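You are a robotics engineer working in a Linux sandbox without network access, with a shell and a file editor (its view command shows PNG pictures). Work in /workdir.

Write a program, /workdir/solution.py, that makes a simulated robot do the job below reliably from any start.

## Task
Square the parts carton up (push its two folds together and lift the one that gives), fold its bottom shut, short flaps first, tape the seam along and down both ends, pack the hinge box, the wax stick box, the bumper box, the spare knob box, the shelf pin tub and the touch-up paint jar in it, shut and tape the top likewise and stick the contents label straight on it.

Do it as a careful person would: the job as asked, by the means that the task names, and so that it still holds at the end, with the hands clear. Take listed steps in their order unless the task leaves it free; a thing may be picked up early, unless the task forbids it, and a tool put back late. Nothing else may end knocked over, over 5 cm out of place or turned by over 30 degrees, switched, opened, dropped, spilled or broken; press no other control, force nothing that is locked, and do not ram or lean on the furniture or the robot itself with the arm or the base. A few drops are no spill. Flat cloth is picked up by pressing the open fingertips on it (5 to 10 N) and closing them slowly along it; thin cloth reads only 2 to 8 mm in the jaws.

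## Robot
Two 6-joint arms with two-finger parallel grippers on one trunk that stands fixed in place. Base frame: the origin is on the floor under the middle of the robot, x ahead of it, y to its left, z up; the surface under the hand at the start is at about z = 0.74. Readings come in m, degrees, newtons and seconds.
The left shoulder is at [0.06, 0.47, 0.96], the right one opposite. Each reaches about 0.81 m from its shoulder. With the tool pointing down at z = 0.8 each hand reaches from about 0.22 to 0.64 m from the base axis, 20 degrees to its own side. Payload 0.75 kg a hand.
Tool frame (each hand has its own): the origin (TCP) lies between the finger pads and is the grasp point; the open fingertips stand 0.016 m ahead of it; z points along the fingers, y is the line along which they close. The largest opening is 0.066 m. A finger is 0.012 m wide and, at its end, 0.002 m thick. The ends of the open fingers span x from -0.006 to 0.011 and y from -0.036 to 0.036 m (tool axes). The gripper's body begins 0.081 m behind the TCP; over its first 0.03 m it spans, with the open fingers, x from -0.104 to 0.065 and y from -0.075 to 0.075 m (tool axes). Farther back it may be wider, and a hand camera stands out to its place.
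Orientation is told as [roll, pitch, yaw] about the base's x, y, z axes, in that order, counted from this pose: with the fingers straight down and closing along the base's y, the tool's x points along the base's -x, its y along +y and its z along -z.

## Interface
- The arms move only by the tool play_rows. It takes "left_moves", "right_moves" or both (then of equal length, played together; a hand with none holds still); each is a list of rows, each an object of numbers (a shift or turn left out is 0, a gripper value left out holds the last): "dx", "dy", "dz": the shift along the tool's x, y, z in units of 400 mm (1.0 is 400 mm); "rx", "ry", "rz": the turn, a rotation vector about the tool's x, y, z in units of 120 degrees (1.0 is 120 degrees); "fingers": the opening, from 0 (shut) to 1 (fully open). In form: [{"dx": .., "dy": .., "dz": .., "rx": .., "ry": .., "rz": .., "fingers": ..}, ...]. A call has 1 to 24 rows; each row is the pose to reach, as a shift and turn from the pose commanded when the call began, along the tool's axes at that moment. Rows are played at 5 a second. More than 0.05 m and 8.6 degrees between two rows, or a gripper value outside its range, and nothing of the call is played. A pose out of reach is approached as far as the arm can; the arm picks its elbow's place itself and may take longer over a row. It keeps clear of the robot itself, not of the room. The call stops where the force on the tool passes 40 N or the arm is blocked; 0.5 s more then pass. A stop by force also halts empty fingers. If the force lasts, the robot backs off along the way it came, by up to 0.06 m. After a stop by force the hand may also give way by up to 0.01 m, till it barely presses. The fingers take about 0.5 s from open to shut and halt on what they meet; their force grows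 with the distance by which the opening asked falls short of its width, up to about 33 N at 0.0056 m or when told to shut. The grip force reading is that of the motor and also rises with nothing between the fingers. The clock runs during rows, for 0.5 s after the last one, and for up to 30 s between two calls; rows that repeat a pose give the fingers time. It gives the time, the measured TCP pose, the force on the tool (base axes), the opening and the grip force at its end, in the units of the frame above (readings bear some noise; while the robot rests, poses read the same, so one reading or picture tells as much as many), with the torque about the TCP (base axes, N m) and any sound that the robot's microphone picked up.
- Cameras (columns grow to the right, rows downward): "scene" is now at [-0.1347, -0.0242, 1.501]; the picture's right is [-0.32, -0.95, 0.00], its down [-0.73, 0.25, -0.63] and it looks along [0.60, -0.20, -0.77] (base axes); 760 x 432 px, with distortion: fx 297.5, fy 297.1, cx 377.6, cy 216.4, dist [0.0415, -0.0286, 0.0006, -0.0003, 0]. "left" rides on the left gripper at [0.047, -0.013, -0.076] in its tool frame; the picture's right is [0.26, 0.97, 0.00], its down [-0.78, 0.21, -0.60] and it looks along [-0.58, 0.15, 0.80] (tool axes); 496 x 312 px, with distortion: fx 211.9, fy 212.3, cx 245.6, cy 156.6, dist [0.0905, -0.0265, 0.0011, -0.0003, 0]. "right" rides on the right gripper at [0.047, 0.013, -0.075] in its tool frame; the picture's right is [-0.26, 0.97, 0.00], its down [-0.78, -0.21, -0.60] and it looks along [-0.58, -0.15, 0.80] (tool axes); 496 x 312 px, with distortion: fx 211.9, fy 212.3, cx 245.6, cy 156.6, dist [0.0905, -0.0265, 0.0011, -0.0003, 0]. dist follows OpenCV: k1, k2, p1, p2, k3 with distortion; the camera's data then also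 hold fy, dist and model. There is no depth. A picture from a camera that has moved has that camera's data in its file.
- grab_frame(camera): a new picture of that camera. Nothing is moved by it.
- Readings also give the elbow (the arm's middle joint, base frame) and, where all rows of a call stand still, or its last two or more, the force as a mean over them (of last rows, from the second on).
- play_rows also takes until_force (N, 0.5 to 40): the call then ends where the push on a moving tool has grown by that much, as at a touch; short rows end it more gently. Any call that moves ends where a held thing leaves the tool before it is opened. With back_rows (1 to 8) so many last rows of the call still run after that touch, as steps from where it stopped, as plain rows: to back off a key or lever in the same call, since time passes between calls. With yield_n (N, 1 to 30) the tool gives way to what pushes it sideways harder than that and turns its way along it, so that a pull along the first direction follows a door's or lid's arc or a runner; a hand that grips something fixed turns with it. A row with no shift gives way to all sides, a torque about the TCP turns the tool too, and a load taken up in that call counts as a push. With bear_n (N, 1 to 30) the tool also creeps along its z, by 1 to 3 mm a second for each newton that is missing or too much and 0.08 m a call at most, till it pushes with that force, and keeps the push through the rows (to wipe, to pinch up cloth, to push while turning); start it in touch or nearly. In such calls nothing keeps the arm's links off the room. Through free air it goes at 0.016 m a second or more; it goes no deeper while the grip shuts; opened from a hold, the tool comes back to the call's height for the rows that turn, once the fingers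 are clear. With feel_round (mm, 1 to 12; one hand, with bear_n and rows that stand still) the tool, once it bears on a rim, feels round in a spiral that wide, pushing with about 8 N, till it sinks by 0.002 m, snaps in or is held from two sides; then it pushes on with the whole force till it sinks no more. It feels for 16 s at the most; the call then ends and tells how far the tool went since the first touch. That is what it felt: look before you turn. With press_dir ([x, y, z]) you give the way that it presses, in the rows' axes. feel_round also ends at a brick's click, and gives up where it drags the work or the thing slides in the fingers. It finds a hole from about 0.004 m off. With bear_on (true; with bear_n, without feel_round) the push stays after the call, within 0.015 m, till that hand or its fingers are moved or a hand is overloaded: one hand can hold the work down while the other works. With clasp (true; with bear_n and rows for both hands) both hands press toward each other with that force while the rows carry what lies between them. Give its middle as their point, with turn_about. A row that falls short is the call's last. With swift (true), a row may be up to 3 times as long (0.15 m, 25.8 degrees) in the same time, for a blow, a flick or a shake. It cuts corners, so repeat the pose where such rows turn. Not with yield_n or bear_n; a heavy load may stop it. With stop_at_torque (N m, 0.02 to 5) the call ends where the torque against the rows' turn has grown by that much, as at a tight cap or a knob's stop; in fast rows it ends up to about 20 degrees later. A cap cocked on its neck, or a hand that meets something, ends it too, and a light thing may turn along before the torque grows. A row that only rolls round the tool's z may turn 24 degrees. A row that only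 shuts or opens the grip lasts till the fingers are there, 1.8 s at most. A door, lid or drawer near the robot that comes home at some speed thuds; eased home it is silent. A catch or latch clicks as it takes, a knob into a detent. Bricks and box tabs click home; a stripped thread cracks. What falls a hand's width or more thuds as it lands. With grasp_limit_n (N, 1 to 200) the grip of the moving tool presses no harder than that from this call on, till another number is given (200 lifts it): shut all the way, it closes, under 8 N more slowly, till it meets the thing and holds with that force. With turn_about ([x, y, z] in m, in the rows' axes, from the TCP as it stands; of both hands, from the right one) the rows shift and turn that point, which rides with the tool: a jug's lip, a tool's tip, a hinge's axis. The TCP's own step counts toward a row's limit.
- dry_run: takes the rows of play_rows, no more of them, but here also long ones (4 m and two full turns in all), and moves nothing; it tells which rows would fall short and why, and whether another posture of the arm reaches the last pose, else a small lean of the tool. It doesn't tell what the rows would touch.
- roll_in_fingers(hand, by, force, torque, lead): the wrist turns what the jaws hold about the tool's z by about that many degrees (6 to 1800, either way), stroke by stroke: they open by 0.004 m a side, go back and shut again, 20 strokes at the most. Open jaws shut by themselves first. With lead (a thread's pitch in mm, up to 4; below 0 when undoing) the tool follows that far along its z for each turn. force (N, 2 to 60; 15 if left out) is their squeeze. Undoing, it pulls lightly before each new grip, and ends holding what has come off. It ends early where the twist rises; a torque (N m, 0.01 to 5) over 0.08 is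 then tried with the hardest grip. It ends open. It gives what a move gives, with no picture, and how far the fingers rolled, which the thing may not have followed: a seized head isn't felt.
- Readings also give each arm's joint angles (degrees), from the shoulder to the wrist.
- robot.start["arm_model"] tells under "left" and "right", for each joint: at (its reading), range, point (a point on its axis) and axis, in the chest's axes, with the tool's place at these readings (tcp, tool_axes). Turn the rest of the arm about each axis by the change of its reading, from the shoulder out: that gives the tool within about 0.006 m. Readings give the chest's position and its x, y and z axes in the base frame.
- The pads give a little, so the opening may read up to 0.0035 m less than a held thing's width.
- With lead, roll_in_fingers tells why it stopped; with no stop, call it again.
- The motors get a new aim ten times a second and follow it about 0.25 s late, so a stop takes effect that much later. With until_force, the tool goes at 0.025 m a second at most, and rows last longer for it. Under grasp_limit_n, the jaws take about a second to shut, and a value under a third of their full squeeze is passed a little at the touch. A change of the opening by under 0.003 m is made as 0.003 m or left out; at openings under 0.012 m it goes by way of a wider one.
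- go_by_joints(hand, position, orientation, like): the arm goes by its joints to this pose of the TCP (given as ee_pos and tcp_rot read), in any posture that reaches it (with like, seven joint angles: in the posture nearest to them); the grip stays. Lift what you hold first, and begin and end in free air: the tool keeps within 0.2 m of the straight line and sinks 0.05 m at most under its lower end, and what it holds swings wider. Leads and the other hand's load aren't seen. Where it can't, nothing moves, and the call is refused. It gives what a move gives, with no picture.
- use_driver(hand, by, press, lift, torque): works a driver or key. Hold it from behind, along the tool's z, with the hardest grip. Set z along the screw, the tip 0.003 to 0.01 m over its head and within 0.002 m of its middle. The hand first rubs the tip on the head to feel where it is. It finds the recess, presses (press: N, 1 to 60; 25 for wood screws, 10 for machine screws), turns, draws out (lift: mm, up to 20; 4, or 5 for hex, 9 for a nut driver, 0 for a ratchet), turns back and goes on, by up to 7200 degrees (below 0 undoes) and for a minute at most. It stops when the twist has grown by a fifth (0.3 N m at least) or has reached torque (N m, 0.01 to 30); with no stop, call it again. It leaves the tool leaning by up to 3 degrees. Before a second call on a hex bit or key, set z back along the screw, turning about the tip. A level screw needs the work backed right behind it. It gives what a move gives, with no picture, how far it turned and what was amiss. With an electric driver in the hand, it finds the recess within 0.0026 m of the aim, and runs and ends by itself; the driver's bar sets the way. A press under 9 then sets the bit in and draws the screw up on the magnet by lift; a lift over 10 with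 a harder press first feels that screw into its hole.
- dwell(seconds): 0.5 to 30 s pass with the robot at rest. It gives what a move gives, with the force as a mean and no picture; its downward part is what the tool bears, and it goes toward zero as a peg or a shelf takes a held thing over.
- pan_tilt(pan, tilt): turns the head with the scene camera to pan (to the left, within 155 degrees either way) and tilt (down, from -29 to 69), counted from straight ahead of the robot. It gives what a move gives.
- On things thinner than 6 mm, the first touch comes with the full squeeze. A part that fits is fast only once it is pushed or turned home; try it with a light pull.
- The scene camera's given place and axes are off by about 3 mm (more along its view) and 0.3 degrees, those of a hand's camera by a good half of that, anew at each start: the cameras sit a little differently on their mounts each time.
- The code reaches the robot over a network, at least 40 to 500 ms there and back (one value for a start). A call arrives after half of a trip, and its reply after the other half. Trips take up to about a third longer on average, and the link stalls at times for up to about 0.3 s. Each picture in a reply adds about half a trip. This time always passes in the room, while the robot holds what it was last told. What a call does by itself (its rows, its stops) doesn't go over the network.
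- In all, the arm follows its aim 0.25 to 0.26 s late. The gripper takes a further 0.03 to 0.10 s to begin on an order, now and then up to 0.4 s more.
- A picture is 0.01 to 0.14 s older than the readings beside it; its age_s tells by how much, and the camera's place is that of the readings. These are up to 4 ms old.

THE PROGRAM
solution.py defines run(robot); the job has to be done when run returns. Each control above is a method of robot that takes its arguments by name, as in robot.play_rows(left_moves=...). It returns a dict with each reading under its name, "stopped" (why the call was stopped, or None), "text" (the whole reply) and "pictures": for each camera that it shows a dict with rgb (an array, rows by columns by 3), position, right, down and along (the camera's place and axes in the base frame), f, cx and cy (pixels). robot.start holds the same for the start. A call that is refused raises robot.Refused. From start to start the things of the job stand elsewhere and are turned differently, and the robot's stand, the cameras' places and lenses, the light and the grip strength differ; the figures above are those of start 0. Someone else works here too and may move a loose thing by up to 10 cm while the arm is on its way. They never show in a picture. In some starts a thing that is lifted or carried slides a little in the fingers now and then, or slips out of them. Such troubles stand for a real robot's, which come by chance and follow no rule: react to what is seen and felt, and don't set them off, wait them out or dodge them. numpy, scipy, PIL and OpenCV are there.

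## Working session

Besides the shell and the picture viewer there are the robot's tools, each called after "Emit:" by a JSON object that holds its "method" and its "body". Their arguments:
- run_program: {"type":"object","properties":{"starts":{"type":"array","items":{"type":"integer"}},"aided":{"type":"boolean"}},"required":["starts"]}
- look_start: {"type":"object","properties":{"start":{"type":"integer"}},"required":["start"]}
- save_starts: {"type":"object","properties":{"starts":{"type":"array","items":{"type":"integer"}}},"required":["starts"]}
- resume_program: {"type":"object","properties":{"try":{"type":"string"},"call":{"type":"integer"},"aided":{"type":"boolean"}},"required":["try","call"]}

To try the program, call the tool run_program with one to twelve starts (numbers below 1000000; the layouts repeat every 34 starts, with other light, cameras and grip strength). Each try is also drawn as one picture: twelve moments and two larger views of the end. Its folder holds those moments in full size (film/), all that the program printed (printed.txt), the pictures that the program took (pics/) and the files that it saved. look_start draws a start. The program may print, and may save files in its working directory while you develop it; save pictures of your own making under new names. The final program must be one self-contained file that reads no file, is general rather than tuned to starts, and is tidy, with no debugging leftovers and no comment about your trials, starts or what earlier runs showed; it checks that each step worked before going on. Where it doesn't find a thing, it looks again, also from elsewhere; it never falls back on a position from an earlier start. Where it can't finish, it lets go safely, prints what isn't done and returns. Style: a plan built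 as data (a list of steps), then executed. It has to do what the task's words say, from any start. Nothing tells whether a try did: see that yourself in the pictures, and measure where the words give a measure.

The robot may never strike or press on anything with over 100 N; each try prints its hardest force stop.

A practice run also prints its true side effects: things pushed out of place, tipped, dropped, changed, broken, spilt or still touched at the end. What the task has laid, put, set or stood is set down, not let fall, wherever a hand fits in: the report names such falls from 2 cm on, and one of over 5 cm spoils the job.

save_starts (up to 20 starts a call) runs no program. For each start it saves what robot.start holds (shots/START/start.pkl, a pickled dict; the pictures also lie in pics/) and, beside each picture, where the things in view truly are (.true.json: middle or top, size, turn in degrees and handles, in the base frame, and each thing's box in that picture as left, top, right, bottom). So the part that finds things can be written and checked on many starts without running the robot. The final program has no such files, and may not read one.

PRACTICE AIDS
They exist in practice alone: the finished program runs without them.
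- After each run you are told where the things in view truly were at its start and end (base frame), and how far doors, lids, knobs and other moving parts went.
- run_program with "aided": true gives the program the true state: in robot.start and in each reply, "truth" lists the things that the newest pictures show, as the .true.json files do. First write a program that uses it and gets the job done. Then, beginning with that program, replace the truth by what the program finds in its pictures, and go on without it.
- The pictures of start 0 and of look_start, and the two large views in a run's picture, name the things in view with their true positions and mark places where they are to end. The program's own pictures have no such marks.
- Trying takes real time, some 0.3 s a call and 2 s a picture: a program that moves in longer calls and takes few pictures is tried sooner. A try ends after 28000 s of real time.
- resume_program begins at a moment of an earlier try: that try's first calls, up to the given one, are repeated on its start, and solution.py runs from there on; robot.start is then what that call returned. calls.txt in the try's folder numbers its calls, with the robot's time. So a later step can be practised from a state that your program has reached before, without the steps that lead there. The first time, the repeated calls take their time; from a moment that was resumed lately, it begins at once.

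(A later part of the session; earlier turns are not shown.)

View /tmp/a.png

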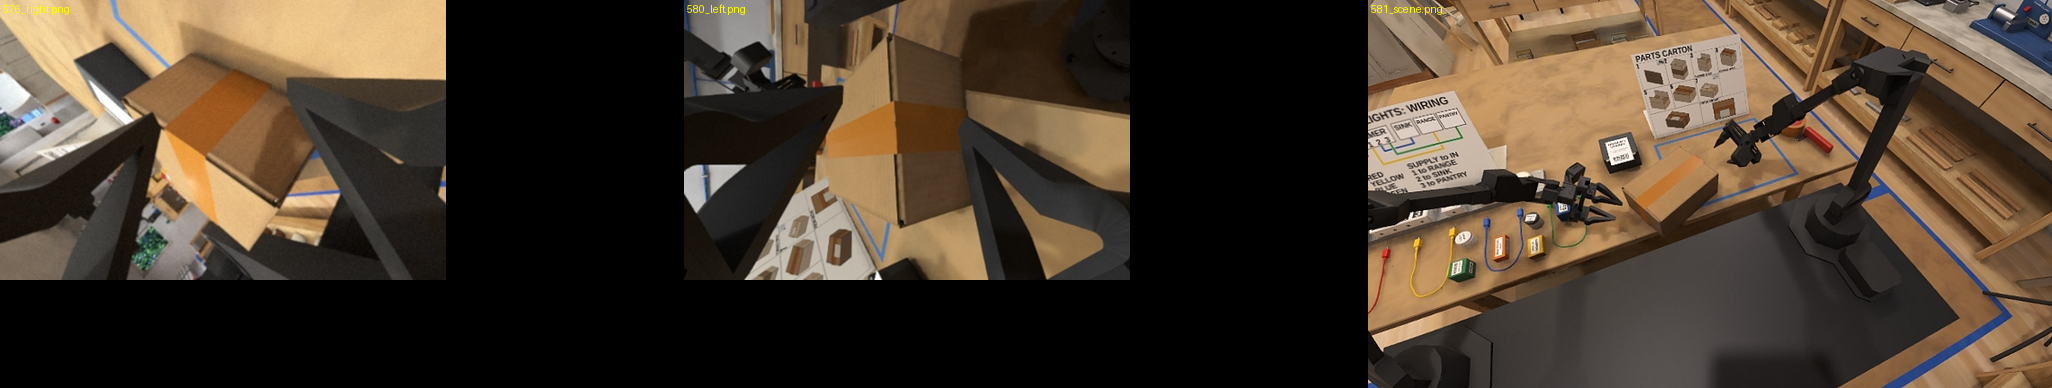

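```bash
cd /workdir; ls; wc -l src/*.py
```

```text
ana1.py
ana2.py
ana3.py
ana4.py
cache
crop.py
hdr.py
lr.sh
mock.py
mont.py
pics
runs
sh.sh
shots
solution.py
src
start0
tools.py
   32 src/calib.py
  165 src/cam.py
   50 src/carton.py
  435 src/core.py
  127 src/dev.py
   20 src/dev2.py
  140 src/skills.py
   72 src/steps0.py
   51 src/steps1.py
   78 src/things.py
   73 src/ways.py
  208 src/world.py
 1451 total
```

```bash
cd /workdir; cat src/core.py
```

```text
from functools import lru_cache

import cv2
import numpy as np
from scipy import ndimage
from scipy.optimize import least_squares, minimize
from scipy.sparse.csgraph import dijkstra
from scipy.spatial.distance import cdist
from scipy.spatial.transform import Rotation

# ---------------------------------------------------------------- geometry

X, Y, Z = np.eye(3)
TABLE = 0.74
DOWN = np.diag([-1.0, 1.0, -1.0])
HANDS = ("left", "right")
OTHER = {"left": "right", "right": "left"}
FULL_OPENING = 0.066


class Trouble(Exception):
    """A step could not be done."""


class OutOfReach(Trouble):
    """The arm cannot take that pose."""


class Slipped(Trouble):
    """What the hand held has left it."""


def vec(*a):
    return np.array(a, float)


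def unit(v):
    return np.asarray(v, float) / np.linalg.norm(v)


def rot(axis, degrees):
    return Rotation.from_rotvec(unit(axis) * np.radians(degrees)).as_matrix()


def turn_of(R):
    """Rotation vector of R, in degrees."""
    return Rotation.from_matrix(R).as_rotvec(degrees=True)


def turned(vector):
    return Rotation.from_rotvec(vector, degrees=True).as_matrix()


def heading(degrees):
    return vec(np.cos(np.radians(degrees)), np.sin(np.radians(degrees)), 0)


def azimuth(v):
    return float(np.degrees(np.arctan2(v[1], v[0])))


def wrap(degrees, period=360.0):
    return (degrees + period / 2) % period - period / 2


def frame(z, y):
    """Tool axes with the fingers along z, closing along y."""
    z = unit(z)
    y = unit(y - np.dot(y, z) * z)
    return np.column_stack([np.cross(y, z), y, z])


def aim(az, down, roll=0.0):
    """Tool axes pointing toward azimuth az and down; at roll 0 the hand camera is underneath."""
    return rot(Z, az) @ rot(Y, 90 + down) @ rot(Z, roll)


def between(a, b, k):
    return a[0] + (b[0] - a[0]) * k, a[1] @ turned(turn_of(a[1].T @ b[1]) * k)


def steps_needed(a, b, step, turn):
    far = max(np.linalg.norm(b[0] - a[0]) / step, np.linalg.norm(turn_of(a[1].T @ b[1])) / turn)
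    return max(1, int(np.ceil(far - 1e-6)))


# ---------------------------------------------------------------- arm kinematics

SHOULDER = {"left": vec(0.06, 0.47, 0.96), "right": vec(0.06, -0.47, 0.96)}
ELBOW = vec(0.0595, 0.0, 0.3)
UPPER_ARM, ELBOW_LEAN = np.linalg.norm(ELBOW), np.arctan2(ELBOW[0], ELBOW[2])
FOREARM, WRIST_TO_TCP = 0.3, 0.1997
JOINT_RANGE = np.radians([[-175, 175], [-104, 70], [2, 178], [-175, 175], [-105, 126], [-175, 175]])
JOINT_SIGN = {"left": vec(-1, 1, 1, -1, 1, -1), "right": np.ones(6)}
JOINT_FRICTION = np.radians([0.17, 1.0, 0.5, 0.15, 0.23, 0.2])
JOINT_STIFFNESS = vec(170, 230, 200, 60, 110, 25)


def about_z(a):
    c, s = np.cos(a), np.sin(a)
    return np.array([[c, -s, 0], [s, c, 0], [0, 0, 1]])


def about_y(a):
    c, s = np.cos(a), np.sin(a)
    return np.array([[c, 0, s], [0, 1, 0], [-s, 0, c]])


def chain(hand, q):
    """Point and axis of each joint, and the tool pose."""
    R0 = about_z(q[0])
    R1 = R0 @ about_y(q[1])
    R2 = R1 @ about_y(q[2])
    R3 = R2 @ about_z(q[3])
    R = R3 @ about_y(q[4]) @ about_z(q[5])
    shoulder = SHOULDER[hand]
    elbow = shoulder + R1 @ ELBOW
    wrist = elbow + FOREARM * R2[:, 2]
    points = np.array([shoulder, shoulder, elbow, wrist, wrist, wrist])
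    axes = np.array([Z, R0[:, 1], R0[:, 1], R2[:, 2], R3[:, 1], R[:, 2]])
    return points, axes, (wrist + WRIST_TO_TCP * R[:, 2], R)


def fk(hand, q):
    return chain(hand, q)[2]


def ik(hand, p, R, near=None):
    """Joint angles for a tool pose, in the wrist posture nearest to `near`."""
    w = p - WRIST_TO_TCP * R[:, 2] - SHOULDER[hand]
    cosine = (w @ w - UPPER_ARM ** 2 - FOREARM ** 2) / (2 * UPPER_ARM * FOREARM)
    if abs(cosine) > 1:
        raise OutOfReach(f"the {hand} arm does not reach {np.round(p, 3)}")
    bend = np.arccos(cosine)
    q0 = np.arctan2(w[1], w[0])
    q1 = (np.arctan2(np.hypot(w[0], w[1]), w[2]) - ELBOW_LEAN
          - np.arctan2(FOREARM * np.sin(bend), UPPER_ARM + FOREARM * cosine))
    q2 = bend + ELBOW_LEAN
    W = (about_z(q0) @ about_y(q1 + q2)).T @ R
    q3, q4, q5 = np.arctan2(W[1, 2], W[0, 2]), np.arccos(np.clip(W[2, 2], -1, 1)), np.arctan2(W[2, 1], -W[2, 0])
    q = vec(q0, q1, q2, q3, q4, q5)
    if near is None:
        return q
    return min((q, other_wrist(q)), key=lambda s: np.abs(s - near).sum())


def other_wrist(q):
    """The second wrist posture that gives the same tool pose."""
    return vec(*q[:3], q[3] - np.copysign(np.pi, q[3]), -q[4], q[5] - np.copysign(np.pi, q[5]))


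def densify(poses, step=0.03, turn=6.5):
    out = [poses[0]]
    for a, b in zip(poses, poses[1:]):
        n = steps_needed(a, b, step, turn)
        out += [between(a, b, (i + 1) / n) for i in range(n)]
    return out


def joints_along(hand, poses, q):
    path = []
    for p, R in poses:
        before, q = q, ik(hand, p, R, near=q)
        if np.abs(q - before).max() > 0.9 or np.any(q < JOINT_RANGE[:, 0]) or np.any(q > JOINT_RANGE[:, 1]):
            raise OutOfReach(f"the {hand} arm's joints cannot follow to {np.round(p, 3)}")
        path.append(q)
    return path


def postures_for(hand, poses):
    """The joint paths that follow all the poses, as (margin, path), best first."""
    poses, found = densify([pose[:2] for pose in poses]), []
    first = ik(hand, *poses[0])
    for q in (first, other_wrist(first)):
        try:
            path = joints_along(hand, poses, q)
            found.append((min(map(joint_margin, path)), path))
        except OutOfReach:
            pass
    if not found:
        raise OutOfReach(f"the {hand} arm cannot follow the way from {np.round(poses[0][0], 3)}")
    return sorted(found, key=lambda f: -f[0])


def joint_margin(q):
    """Degrees left to the nearest joint limit, full stretch or straight wrist."""
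    left = min((q - JOINT_RANGE[:, 0]).min(), (JOINT_RANGE[:, 1] - q).min(), q[2] - ELBOW_LEAN - 0.12, abs(q[4]) - 0.1)
    return float(np.degrees(left))


def joint_torques(hand, q, force, at):
    points, axes, _ = chain(hand, q)
    return np.cross(axes, at - points) @ force


def sag(hand, q, load):
    """How far the soft joints give under the arm's own weight and a load (newtons, place in the tool frame)."""
    points, axes, (p, R) = chain(hand, q)
    own = (joint_torques(hand, q, -5.5 * Z, points[2]) * [0, 1, 0, 0, 0, 0]
           + joint_torques(hand, q, -6.9 * Z, (points[2] + points[3]) / 2) * [0, 1, 1, 0, 0, 0]
           + joint_torques(hand, q, -8.8 * Z, points[3] + 0.08 * R[:, 2]))
    give = np.radians(own * [0, 0.2, 0.17, 0, 0, 0] + [0, -0.72, -0.58, 0, 0, 0])
    return give + joint_torques(hand, q, -load[0] * Z, p + R @ load[1]) / JOINT_STIFFNESS


# ---------------------------------------------------------------- motion

NO_LOAD = (0.0, np.zeros(3))


def halted(reply):
    return bool(reply["stopped"]) or "now the measured one" in reply["text"]


class Arm:
    """One arm's state. Poses are true ones: the readings corrected by the calibrated joint offsets."""

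    def __init__(self, hand, reply):
        self.hand = hand
        self.offset = np.zeros(6)
        self.load = NO_LOAD
        self.point = np.zeros(3)
        self.read(reply)
        self.resync()

    def read(self, reply):
        hand = self.hand
        angles = np.radians(np.delete(reply[hand + "_joint angles"], 2))
        self.angles = angles * JOINT_SIGN[hand]
        self.reading = (np.array(reply[hand + "_ee_pos"], float),
                        Rotation.from_euler("xyz", reply[hand + "_tcp_rot"], degrees=True).as_matrix() @ DOWN)
        self.opening = reply[hand + "_opening"]
        self.force = np.array(reply[hand + "_contact_force"], float)

    def resync(self):
        """Take the measured pose as the commanded one, as the robot does after a stop."""
        self.sent = self.reading
        self.goal = self.q
        self.trim = np.zeros(6)
        self.push = np.zeros(3)

    def corrected(self, offset):
        (p0, R0), (p1, R1) = fk(self.hand, self.angles), fk(self.hand, self.angles + offset)
        return self.reading[0] + p1 - p0, R1 @ R0.T @ self.reading[1]

    @property
    def pose(self):
        return self.corrected(self.offset)

    @property
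    def q(self):
        rough = self.angles + self.offset
        try:
            fine = ik(self.hand, *self.pose, near=rough)
        except OutOfReach:
            return rough
        return fine if np.abs(fine - rough).max() < 0.006 else rough

    @property
    def target(self):
        return fk(self.hand, self.goal)

    def command(self, q, lead, push):
        """The pose to send so that the soft joints come to q while the tool pushes; lead overcomes their friction."""
        c = q - self.offset - sag(self.hand, q, self.load) + self.trim + lead * JOINT_FRICTION
        p, R = fk(self.hand, q)
        c += joint_torques(self.hand, q, push, p + R @ self.point) / JOINT_STIFFNESS
        c[2] = max(c[2], ELBOW_LEAN + 0.08)
        return fk(self.hand, np.clip(c, JOINT_RANGE[:, 0] + 0.01, JOINT_RANGE[:, 1] - 0.01))

    def commands(self, path, start, pushes):
        lead, out = np.zeros(6), []
        for before, q, push in zip([start] + path, path, pushes):
            lead = np.clip(lead + (q - before) / np.radians(0.12), -1, 1)
            out.append(self.command(q, lead, push))
        return out + [out[-1], self.command(path[-1], np.zeros(6), pushes[-1])]


class Rig:
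    """Moves both arms and takes pictures."""

    def __init__(self, robot):
        self.robot = robot
        self.arm = {hand: Arm(hand, robot.start) for hand in HANDS}
        self.reply = robot.start
        self.held = {hand: None for hand in HANDS}
        self.camera_fix = {name: np.zeros(6) for name in ("scene",) + HANDS}

    def call(self, name, **arguments):
        reply = getattr(self.robot, name)(**arguments)
        if "left_ee_pos" in reply:
            self.reply = reply
            for arm in self.arm.values():
                arm.read(reply)
        return reply

    def pose(self, hand):
        return self.arm[hand].pose

    def target(self, hand):
        return self.arm[hand].target

    def send(self, poses, fingers, **options):
        """Play commanded poses (hand: list); False if the robot stopped or fell short."""
        rows = {hand: [] for hand in poses}
        for k in range(len(next(iter(poses.values())))):
            last = {hand: rows[hand][-1] if k else self.arm[hand].sent for hand in poses}
            n = max(steps_needed(last[hand], poses[hand][k], 0.048, 8.3) for hand in poses)
            for hand in poses:
                rows[hand] += [between(last[hand], poses[hand][k], (i + 1) / n) for i in range(n)]
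        for first in range(0, len(next(iter(rows.values()))), 24):
            moves = {}
            for hand in rows:
                p0, R0 = self.arm[hand].sent
                moves[hand + "_moves"] = [
                    dict(zip(("dx", "dy", "dz", "rx", "ry", "rz"),
                             np.r_[R0.T @ (p - p0) / 0.4, turn_of(R0.T @ R) / 120].tolist()),
                         **({} if fingers.get(hand) is None else {"fingers": float(fingers[hand])}))
                    for p, R in rows[hand][first:first + 24]]
            reply = self.call("play_rows", **moves, **options)
            for hand in rows:
                if halted(reply):
                    self.arm[hand].resync()
                else:
                    self.arm[hand].sent = rows[hand][first:first + 24][-1]
            if halted(reply):
                self.check_grips()
                return False
            short = [hand for hand in rows if hand + " hand out of reach" in reply["text"]]
            for hand in short:
                self.arm[hand].resync()
                self.by_joints(hand, self.arm[hand].goal)
            if short:
                return False
        return True

    def follow(self, paths, fingers=None, start=None, pushes=None, **options):
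        """Follow joint paths (hand: list of joint vectors) of equal length."""
        poses = {}
        for hand, path in paths.items():
            arm = self.arm[hand]
            push = pushes[hand] if pushes else [np.zeros(3)] * len(path)
            poses[hand] = arm.commands(path, (start or {}).get(hand, arm.goal), push)
            arm.goal, arm.push = path[-1], push[-1]
        return self.send(poses, fingers or {}, **options)

    def trace(self, ways, step=0.03, turn=6.5, fingers=None, **options):
        """Move straight through waypoints, both hands in step. A waypoint is a pose, with or without a force to exert."""
        dense, pushes = {hand: [] for hand in ways}, {hand: [] for hand in ways}
        last = {hand: (*self.target(hand), self.arm[hand].push) for hand in ways}
        for k in range(len(next(iter(ways.values())))):
            new = {hand: (*ways[hand][k], np.zeros(3))[:3] for hand in ways}
            n = max(max(steps_needed(last[hand], new[hand], step, turn), int(np.linalg.norm(new[hand][2] - last[hand][2]) / 5))
                    for hand in ways)
            for hand in ways:
                dense[hand] += [between(last[hand], new[hand], (i + 1) / n) for i in range(n)]
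                pushes[hand] += list(np.linspace(last[hand][2], new[hand][2], n + 1)[1:])
            last = new
        paths = {hand: joints_along(hand, dense[hand], self.arm[hand].goal) for hand in ways}
        return self.follow(paths, fingers, pushes=pushes, **options)

    def go(self, hand, p=None, R=None, fingers=None, **options):
        now = self.target(hand)
        pose = (now[0] if p is None else np.asarray(p, float), now[1] if R is None else R)
        return self.trace({hand: [pose]}, fingers={hand: fingers}, **options)

    def shift(self, hand, by, **options):
        return self.go(hand, self.target(hand)[0] + by, **options)

    def swing_path(self, hand, q, least=1):
        q0 = self.arm[hand].goal
        n = max(least, int(np.degrees(np.abs(q - q0).max()) / 9) + 1)
        while True:
            path = [q0 + (q - q0) * k / n for k in range(n + 1)]
            poses = [fk(hand, s) for s in path]
            if all(steps_needed(a, b, 0.036, 7.0) == 1 for a, b in zip(poses, poses[1:])):
                return path[1:]
            n += 1 + n // 8

    def swing(self, poses, fingers=None, **options):
        """Move by the joints to poses (hand: pose)."""
        goals = {hand: ik(hand, *pose) for hand, pose in poses.items()}
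        n = max(len(self.swing_path(hand, q)) for hand, q in goals.items())
        paths = {hand: self.swing_path(hand, q, n) for hand, q in goals.items()}
        n = max(map(len, paths.values()))
        return self.follow({hand: path + path[-1:] * (n - len(path)) for hand, path in paths.items()}, fingers, **options)

    def by_joints(self, hand, q):
        """Go straight by the joints, also through a straight wrist; None if the robot refuses."""
        arm = self.arm[hand]
        p, R = arm.command(q, np.zeros(6), np.zeros(3))
        like = np.insert(np.degrees(q - arm.offset) * JOINT_SIGN[hand], 2, 0.0)
        try:
            reply = self.call("go_by_joints", hand=hand, position=p.tolist(), like=like.tolist(),
                              orientation=Rotation.from_matrix(R @ DOWN.T).as_euler("xyz", degrees=True).tolist())
        except self.robot.Refused:
            return None
        arm.sent, arm.goal = (p, R), q
        if halted(reply):
            arm.resync()
            self.check_grips()
        return not halted(reply)

    def check_grips(self):
        for hand in HANDS:
            if self.held[hand] is not None and f"({hand} hand): the held thing left" in self.reply["text"]:
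                self.let_go(hand)
                raise Slipped(f"something slipped out of the {hand} hand")

    def let_go(self, hand):
        self.held[hand], self.arm[hand].load, self.arm[hand].point = None, NO_LOAD, np.zeros(3)

    def settle(self, hand, within=0.002, tries=3):
        """In free air: work off what is left between the target and the measured pose."""
        arm = self.arm[hand]
        for attempt in range(tries):
            (p, R), (p1, R1) = arm.pose, arm.target
            if np.linalg.norm(p1 - p) < within and np.linalg.norm(turn_of(R1 @ R.T)) < 0.7:
                break
            q = arm.q
            arm.trim = np.clip(arm.trim + (0.8 if attempt else 0.6) * (arm.goal - q), -0.05, 0.05)
            if not self.follow({hand: [arm.goal]}, start={hand: q}):
                break

    def grip(self, hand, opening, rows=4, **options):
        """Set the fingers (0 shut, 1 open) and return their opening in metres."""
        self.send({hand: [self.arm[hand].sent] * rows}, {hand: opening}, **options)
        return self.arm[hand].opening

    def look(self, camera):
        view = View(self.call("grab_frame", camera=camera)["pictures"][camera])
        if camera in HANDS:
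            view.carry(self.arm[camera].reading, self.pose(camera))
        view.p, view.R = view.adjusted(self.camera_fix[camera])
        return view
```

```bash
cd /workdir; cat src/world.py src/carton.py src/things.py
```

```text
# ---------------------------------------------------------------- what the arms must keep clear of

def block(centre, size, R=np.eye(3)):
    return np.asarray(centre, float), R, np.asarray(size, float) / 2


def stacked(blocks):
    return tuple(np.array(part) for part in zip(*blocks))


def distances(points, stack):
    """Distance from each point to the nearest of the stacked blocks."""
    centre, R, half = stack
    beyond = np.abs((points[None] - centre[:, None]) @ R) - half[:, None]
    return (np.sqrt((np.maximum(beyond, 0) ** 2).sum(2)) + np.minimum(beyond.max(2), 0)).min(0)


def gap_to(balls, stack):
    return float((distances(balls[0], stack) - balls[1]).min())


@lru_cache(256)
def gripper_balls(hand, opening):
    """The gripper as balls (x, y, z, radius) in the tool frame; the first four are its fingertips."""
    finger = [(0.002, 0.0, 0.011, 0.004), (0.002, 0.0, 0.0, 0.006), (0.001, 0.002, -0.015, 0.008), (0.0, 0.004, -0.032, 0.011),
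              (-0.006, 0.008, -0.05, 0.013), (0.006, 0.008, -0.05, 0.013), (-0.012, 0.01, -0.068, 0.014), (0.012, 0.01, -0.068, 0.014)]
    balls = [(x, side * (opening / 2 + y), z, r) for x, y, z, r in finger for side in (1, -1)]
    balls += [(x, y, z, 0.008) for x in (-0.025, 0.0, 0.025) for y in np.linspace(-0.067, 0.067, 8) for z in (-0.089, -0.105)]
    balls += [(0.047, -0.013 if hand == "left" else 0.013, -0.088, 0.018), (-0.08, 0.0, -0.105, 0.027), (-0.05, 0.0, -0.13, 0.018),
              (0.0, 0.0, -0.135, 0.036), (0.0, 0.0, -0.17, 0.036)]
    return np.array(balls)


def arm_balls(hand, q, opening, held=None):
    """Centres and radii of balls that fill the arm and what it holds (balls in the tool frame)."""
    points, _, (p, R) = chain(hand, q)
    tool = gripper_balls(hand, round(opening, 3))
    if held is not None:
        tool = np.vstack([tool, held])
    fore = points[3] + np.linspace(0, 1, 8)[:, None] * (points[2] - points[3])
    upper = points[2] + np.linspace(0.2, 0.8, 4)[:, None] * (points[1] - points[2])
    return (np.vstack([p + tool[:, :3] @ R.T, fore, upper]),
            np.r_[tool[:, 3], 0.036, 0.036, 0.036, 0.034, 0.034, 0.04, 0.05, 0.055, [0.045] * 4])


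def gap_between(a, b):
    return float((cdist(a[0], b[0]) - a[1][:, None] - b[1]).min())


CAMERA_PLACE = {"left": vec(0.047, -0.013, -0.076), "right": vec(0.047, 0.013, -0.076)}
CAMERA_AXIS = {"left": vec(-0.5, 0.14, 0.85), "right": vec(-0.5, -0.14, 0.85)}
ROBOT_BLOCKS = [block((-0.12, 0, 0.72), (0.6, 1.2, 0.2)), block((-0.17, 0, 1.25), (0.14, 0.14, 0.9)),
                block((0.04, 0.47, 0.85), (0.2, 0.18, 0.1)), block((0.04, -0.47, 0.85), (0.2, 0.18, 0.1))]


ROBOT_STACK = stacked(ROBOT_BLOCKS)


def shortest_way(nodes, free):
    """The cheapest chain of joint vectors from nodes[0] to nodes[1] such that free(a, b) holds for each leg, or None."""
    nodes = np.array(nodes)
    weighted = nodes * [1.6, 1.8, 1.3, 0.6, 0.7, 0.4]
    cost = cdist(weighted, weighted) + 0.12 + 0.8 * (np.outer(nodes[:, 4], nodes[:, 4]) < 0)
    checked = set()
    for _ in range(600):
        length, before = dijkstra(cost, indices=1, return_predecessors=True)
        if np.isinf(length[0]):
            break
        way = [0]
        while way[-1] != 1:
            way.append(before[way[-1]])
        for a, b in zip(way, way[1:]):
            if (a, b) not in checked and not free(nodes[a], nodes[b]):
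                cost[a, b] = cost[b, a] = np.inf
                break
            checked.add((a, b))
        else:
            return list(nodes[way])
    return None


def way_points(hand, start, goal, rng, count):
    """Postures worth passing: above and behind both ends, and others raised between them."""
    found = []
    for q in (start, goal):
        p, R = fk(hand, q)
        for shift in (0.05 * Z, 0.11 * Z, 0.2 * Z, -0.05 * R[:, 2], 0.06 * Z - 0.06 * R[:, 2], 0.13 * Z - 0.1 * R[:, 2]):
            try:
                found.append(ik(hand, p + shift, R, near=q))
            except OutOfReach:
                pass
        found += [q + [0, -0.2, 0, 0, 0, 0], q + [0, -0.45, 0.2, 0, 0, 0]]
    found += [start + (goal - start) * k + [0, -up, up / 3, 0, 0, 0] for k in (0.3, 0.5, 0.7) for up in (0.2, 0.45)]
    found += [start + (goal - start) * rng.random() + rng.normal(0, 1, 6) * [0.3, 0.25, 0.3, 0.4, 0.4, 0.5] + [0, -0.25, 0, 0, 0, 0]
              for _ in range(count)]
    return [q for q in found if joint_margin(q) > 6]


class Planner(Rig):
    """A rig that knows what stands around it."""

    def __init__(self, robot):
        super().__init__(robot)
        self.things = {"robot": ROBOT_BLOCKS, "bench": [block((0.8, 0, TABLE - 0.05), (1.2, 3.0, 0.1))]}
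        self.rng = np.random.default_rng(0)

    def balls(self, hand, q=None, opening=None):
        arm = self.arm[hand]
        return arm_balls(hand, arm.goal if q is None else q, arm.opening if opening is None else opening, self.held[hand])

    def blocks(self, skip=()):
        return [b for name, group in self.things.items() if name not in skip for b in group]

    def gauge(self, hand, opening=None, skip=(), other=True):
        """A function of the joint angles: the least distance from the arm to the things and to the other arm.

        The robot guards its own body by the joints' readings, so that is checked for the readings as well."""
        stack, offset, mate = stacked(self.blocks(skip)), self.arm[hand].offset, self.arm[OTHER[hand]]
        mate_true, mate_read = self.balls(mate.hand), self.balls(mate.hand, mate.goal - mate.offset)

        def room(q):
            true, read = self.balls(hand, q, opening), self.balls(hand, q - offset, opening)
            least = min(gap_to(true, stack), gap_to(read, ROBOT_STACK))
            return min(least, gap_between(true, mate_true) - 0.005, gap_between(read, mate_read)) if other else least

        return room

    def rate(self, hand, way, fingers, skip=(), other=False):
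        """How much room there is along a way, a degree to a joint's limit counting as 1.5 mm."""
        try:
            margin, path = postures_for(hand, way)[0]
        except OutOfReach:
            return -1.0
        room = self.gauge(hand, fingers * FULL_OPENING, skip, other)
        return min(0.0015 * margin, *map(room, path[::-2] + path[:1]))

    def transfer(self, hand, q, fingers=None):
        """Bring the arm to joint angles q through free air."""
        arm = self.arm[hand]
        if fingers is not None and fingers * FULL_OPENING < arm.opening - 0.003:
            self.grip(hand, fingers, 2)
        room = self.gauge(hand, arm.opening if fingers is None else fingers * FULL_OPENING)
        for count in (0, 30, 80, 80):
            ends = [(self.balls(hand, s)[0], min(room(s), 0.03) - 0.003) for s in (arm.goal, q)]

            def fits(s):
                centres = self.balls(hand, s)[0]
                return room(s) >= min([0.03] + [least + 0.15 * np.abs(centres - end).max() for end, least in ends])

            def free(a, b):
                n = int(np.abs(self.balls(hand, a)[0] - self.balls(hand, b)[0]).max() / 0.015 + np.abs(a - b).max() / 0.2) + 2
                return all(fits(a + (b - a) * k / n) for k in sorted(range(1, n), key=lambda k: -(k & -k)))

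            way = shortest_way([arm.goal, q] + list(filter(fits, way_points(hand, arm.goal, q, self.rng, count))), free)
            if way and all(self.leg(hand, b, fingers) for b in way[1:]):
                return
        raise Trouble(f"the {hand} arm finds no free way")

    def leg(self, hand, q, fingers):
        """Go straight by the joints; where the wrist is nearly straight, rows cannot tell the joints' way."""
        path = self.swing_path(hand, q)
        bent = [abs(s[4]) > 0.2 for s in [self.arm[hand].goal] + path]
        first = 0
        while first < len(path):
            last = first + 1
            if bent[first] and bent[last]:
                while last < len(path) and bent[last + 1]:
                    last += 1
                went = self.follow({hand: path[first:last]}, {hand: fingers})
            else:
                while last < len(path) and not bent[last] and (last < first + 6 or abs(path[last - 1][4]) < 0.12):
                    last += 1
                went = self.by_joints(hand, path[last - 1])
                if went is None:
                    went = self.follow({hand: path[first:last]}, {hand: fingers})
            if not went or np.abs(self.arm[hand].q - self.arm[hand].goal).max() > 0.3:
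                self.arm[hand].goal = self.arm[hand].q
                return False
            first = last
        if fingers is not None and abs(fingers * FULL_OPENING - self.arm[hand].opening) > 0.004:
            self.grip(hand, fingers, 2)
        return True

    def make_ready(self, hand, poses, fingers=None):
        """Go to the first of the poses, in the wrist posture that can follow them all."""
        now = self.arm[hand].goal
        _, path = max(postures_for(hand, poses), key=lambda f: min(f[0], 10) - np.abs(f[1][0] - now).sum())
        self.transfer(hand, path[0], fingers)

    def view_from(self, hand, eye, point):
        """Take a picture of a point with a hand's camera from about the place `eye`."""
        now, room, options = self.arm[hand].goal, self.gauge(hand, FULL_OPENING), []
        along = unit(point - eye)
        for spin in range(0, 360, 20):
            R = rot(along, spin) @ frame(along, np.cross(Z + 0.01 * X, along)) @ frame(CAMERA_AXIS[hand], Y).T
            try:
                first = ik(hand, eye - R @ CAMERA_PLACE[hand], R)
            except OutOfReach:
                continue
            options += [(np.abs(q - now).sum(), q) for q in (first, other_wrist(first))
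                        if joint_margin(q) > 8 and room(q) > 0.025]
        if not options:
            raise OutOfReach(f"the {hand} camera cannot look from {np.round(eye, 2)}")
        self.transfer(hand, min(options, key=lambda option: option[0])[1], 1)
        self.call("dwell", seconds=0.5)
        return self.look(hand)


# ---------------------------------------------------------------- the carton

LENGTH, WIDTH, HEIGHT, BOARD = 0.24, 0.17, 0.101, 0.004
LONG_FLAP, SHORT_FLAP = 0.085, 0.082


def tip(p, R):
    """The tool pose that puts the fingertips at p."""
    return p - 0.016 * R[:, 2], R


class Carton:
    """The carton standing upright: the middle of its upper rim, its long direction and its upper flaps' angles."""

    def __init__(self, middle, along, flaps=(0, 0), shear=0.0):
        self.middle, self.along = np.array(middle, float), unit(vec(*along[:2], 0))
        self.across = np.cross(Z, self.along)
        self.short, self.long = flaps
        self.shear = shear

    def at(self, along, across, up=0.0):
        return self.middle + (along + across * np.tan(np.radians(self.shear))) * self.along + across * self.across + up * Z

    def hinge(self, kind, side):
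        """Middle of an upper flap's crease, and the way in which that flap folds."""
        if kind == "short":
            return self.at(side * (LENGTH / 2 + 0.001), 0, -BOARD), -side * rot(Z, -self.shear) @ self.along
        return self.at(0, side * (WIDTH / 2 + 0.001)), -side * self.across

    def blocks(self, kinds=("short", "long")):
        R = np.column_stack([self.along, self.across, Z])
        depth = self.middle[2] - TABLE
        out = []
        for kind, span, reach, angle in (("short", WIDTH, SHORT_FLAP, self.short), ("long", LENGTH, LONG_FLAP, self.long)):
            for side in (1, -1):
                hinge, inward = self.hinge(kind, side)
                edge = np.cross(Z, inward)
                out.append(block(vec(*hinge[:2], (TABLE + hinge[2]) / 2), (BOARD, span, hinge[2] - TABLE), np.column_stack([inward, edge, Z])))
                if kind in kinds:
                    R = rot(edge, angle) @ np.column_stack([inward, edge, Z])
                    out.append(block(hinge + reach / 2 * R[:, 2], (BOARD, span - 0.005, reach), R))
        return out


def on_flap(hinge, inward, angle, radius, off=0.0):
    """The point at radius from a flap's crease, off its outer face, when it is folded by angle."""
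    c, s = np.cos(np.radians(angle)), np.sin(np.radians(angle))
    return hinge + radius * (c * Z + s * inward) + off * (s * Z - c * inward)


# ---------------------------------------------------------------- the other things of the job

ITEM_SIZE = {"hinge box": (0.078, 0.044, 0.040), "wax stick box": (0.075, 0.032, 0.022), "bumper box": (0.062, 0.040, 0.020),
             "spare knob box": (0.046, 0.042, 0.040), "shelf pin tub": (0.041, 0.041, 0.034), "touch-up paint jar": (0.041, 0.041, 0.042)}
ROUND = ("shelf pin tub", "touch-up paint jar")


class Item:
    """A thing to pack: the middle of its underside and the direction of its length."""

    def __init__(self, name, foot, yaw):
        self.name, self.foot, self.yaw = name, np.array(foot, float), yaw
        self.size = vec(*ITEM_SIZE[name])

    def blocks(self):
        middle = self.foot + self.size[2] / 2 * Z
        if self.name in ROUND:
            return [block(middle, self.size * [0.92, 0.38, 1], rot(Z, a)) for a in (0, 45, 90, 135)]
        return [block(middle, self.size, rot(Z, self.yaw))]

    def grip(self, tilt, along=0.0):
        """Tool pose in the item's frame, closing across it and leaning back along it by tilt."""
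        return vec(along, 0, max(0.019, self.size[2] - 0.015)), rot(Y, -tilt) @ DOWN

    def balls(self, grip):
        r = min(self.size[1:]) / 2
        reach = self.size / 2 - r
        centres = np.array([vec(x, y, self.size[2] / 2) for x in (-reach[0], 0, reach[0]) for y in (-reach[1], reach[1])])
        return np.column_stack([(centres - grip[0]) @ grip[1], np.full(len(centres), 1.15 * r)])


def placed(grip, origin, axes):
    """The tool pose for a grip on a thing whose frame has this origin and these axes."""
    return origin + axes @ grip[0], axes @ grip[1]


def raised(pose, by):
    return pose[0] + by * Z, pose[1]


LABEL = vec(0.114, 0.076)


class Feeder:
    """The label feeder, given by the middle of its label and the direction from the label's free edge inward."""

    def __init__(self, middle, yaw):
        self.middle, self.yaw, self.axes = vec(*middle[:2], TABLE + 0.075), yaw, rot(Z, yaw)

    def blocks(self):
        return [block(self.middle + self.axes @ vec(0.026, 0, -0.0375), (0.12, 0.12, 0.075), self.axes)]

    def label_blocks(self):
        return [block(self.middle, (*LABEL, 0.002), self.axes)]


ROLLER = vec(0.2355, -0.0348, 0)
GUN_GRIP = (vec(0.06, 0, -0.005), aim(0, 90, 180))
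GUN_BALLS = np.array([(x, 0, 0, 0.018) for x in np.linspace(-0.05, 0.08, 6)]
                     + [(*(vec(0.1326, 0.0264, 0) + 0.026 * heading(a)), 0.031) for a in range(0, 360, 60)]
                     + [(0.2376, -0.0348, z, 0.0125) for z in (-0.016, 0, 0.016)] + [(0.2, -0.02, 0, 0.02)])


def in_tool(balls, grip):
    return np.column_stack([(balls[:, :3] - grip[0]) @ grip[1], balls[:, 3]])


class Gun:
    """The tape gun lying on its side: the middle of its handle and the direction from there toward the roller."""

    def __init__(self, handle, yaw):
        self.handle, self.yaw, self.axes = vec(*handle[:2], TABLE + 0.029), yaw, rot(Z, yaw)

    def blocks(self):
        return [block(self.handle + self.axes @ centre, size, self.axes)
                for centre, size in ((vec(0.01, 0, 0), (0.14, 0.02, 0.036)), (vec(0.165, 0.017, 0), (0.17, 0.125, 0.058)))]
```

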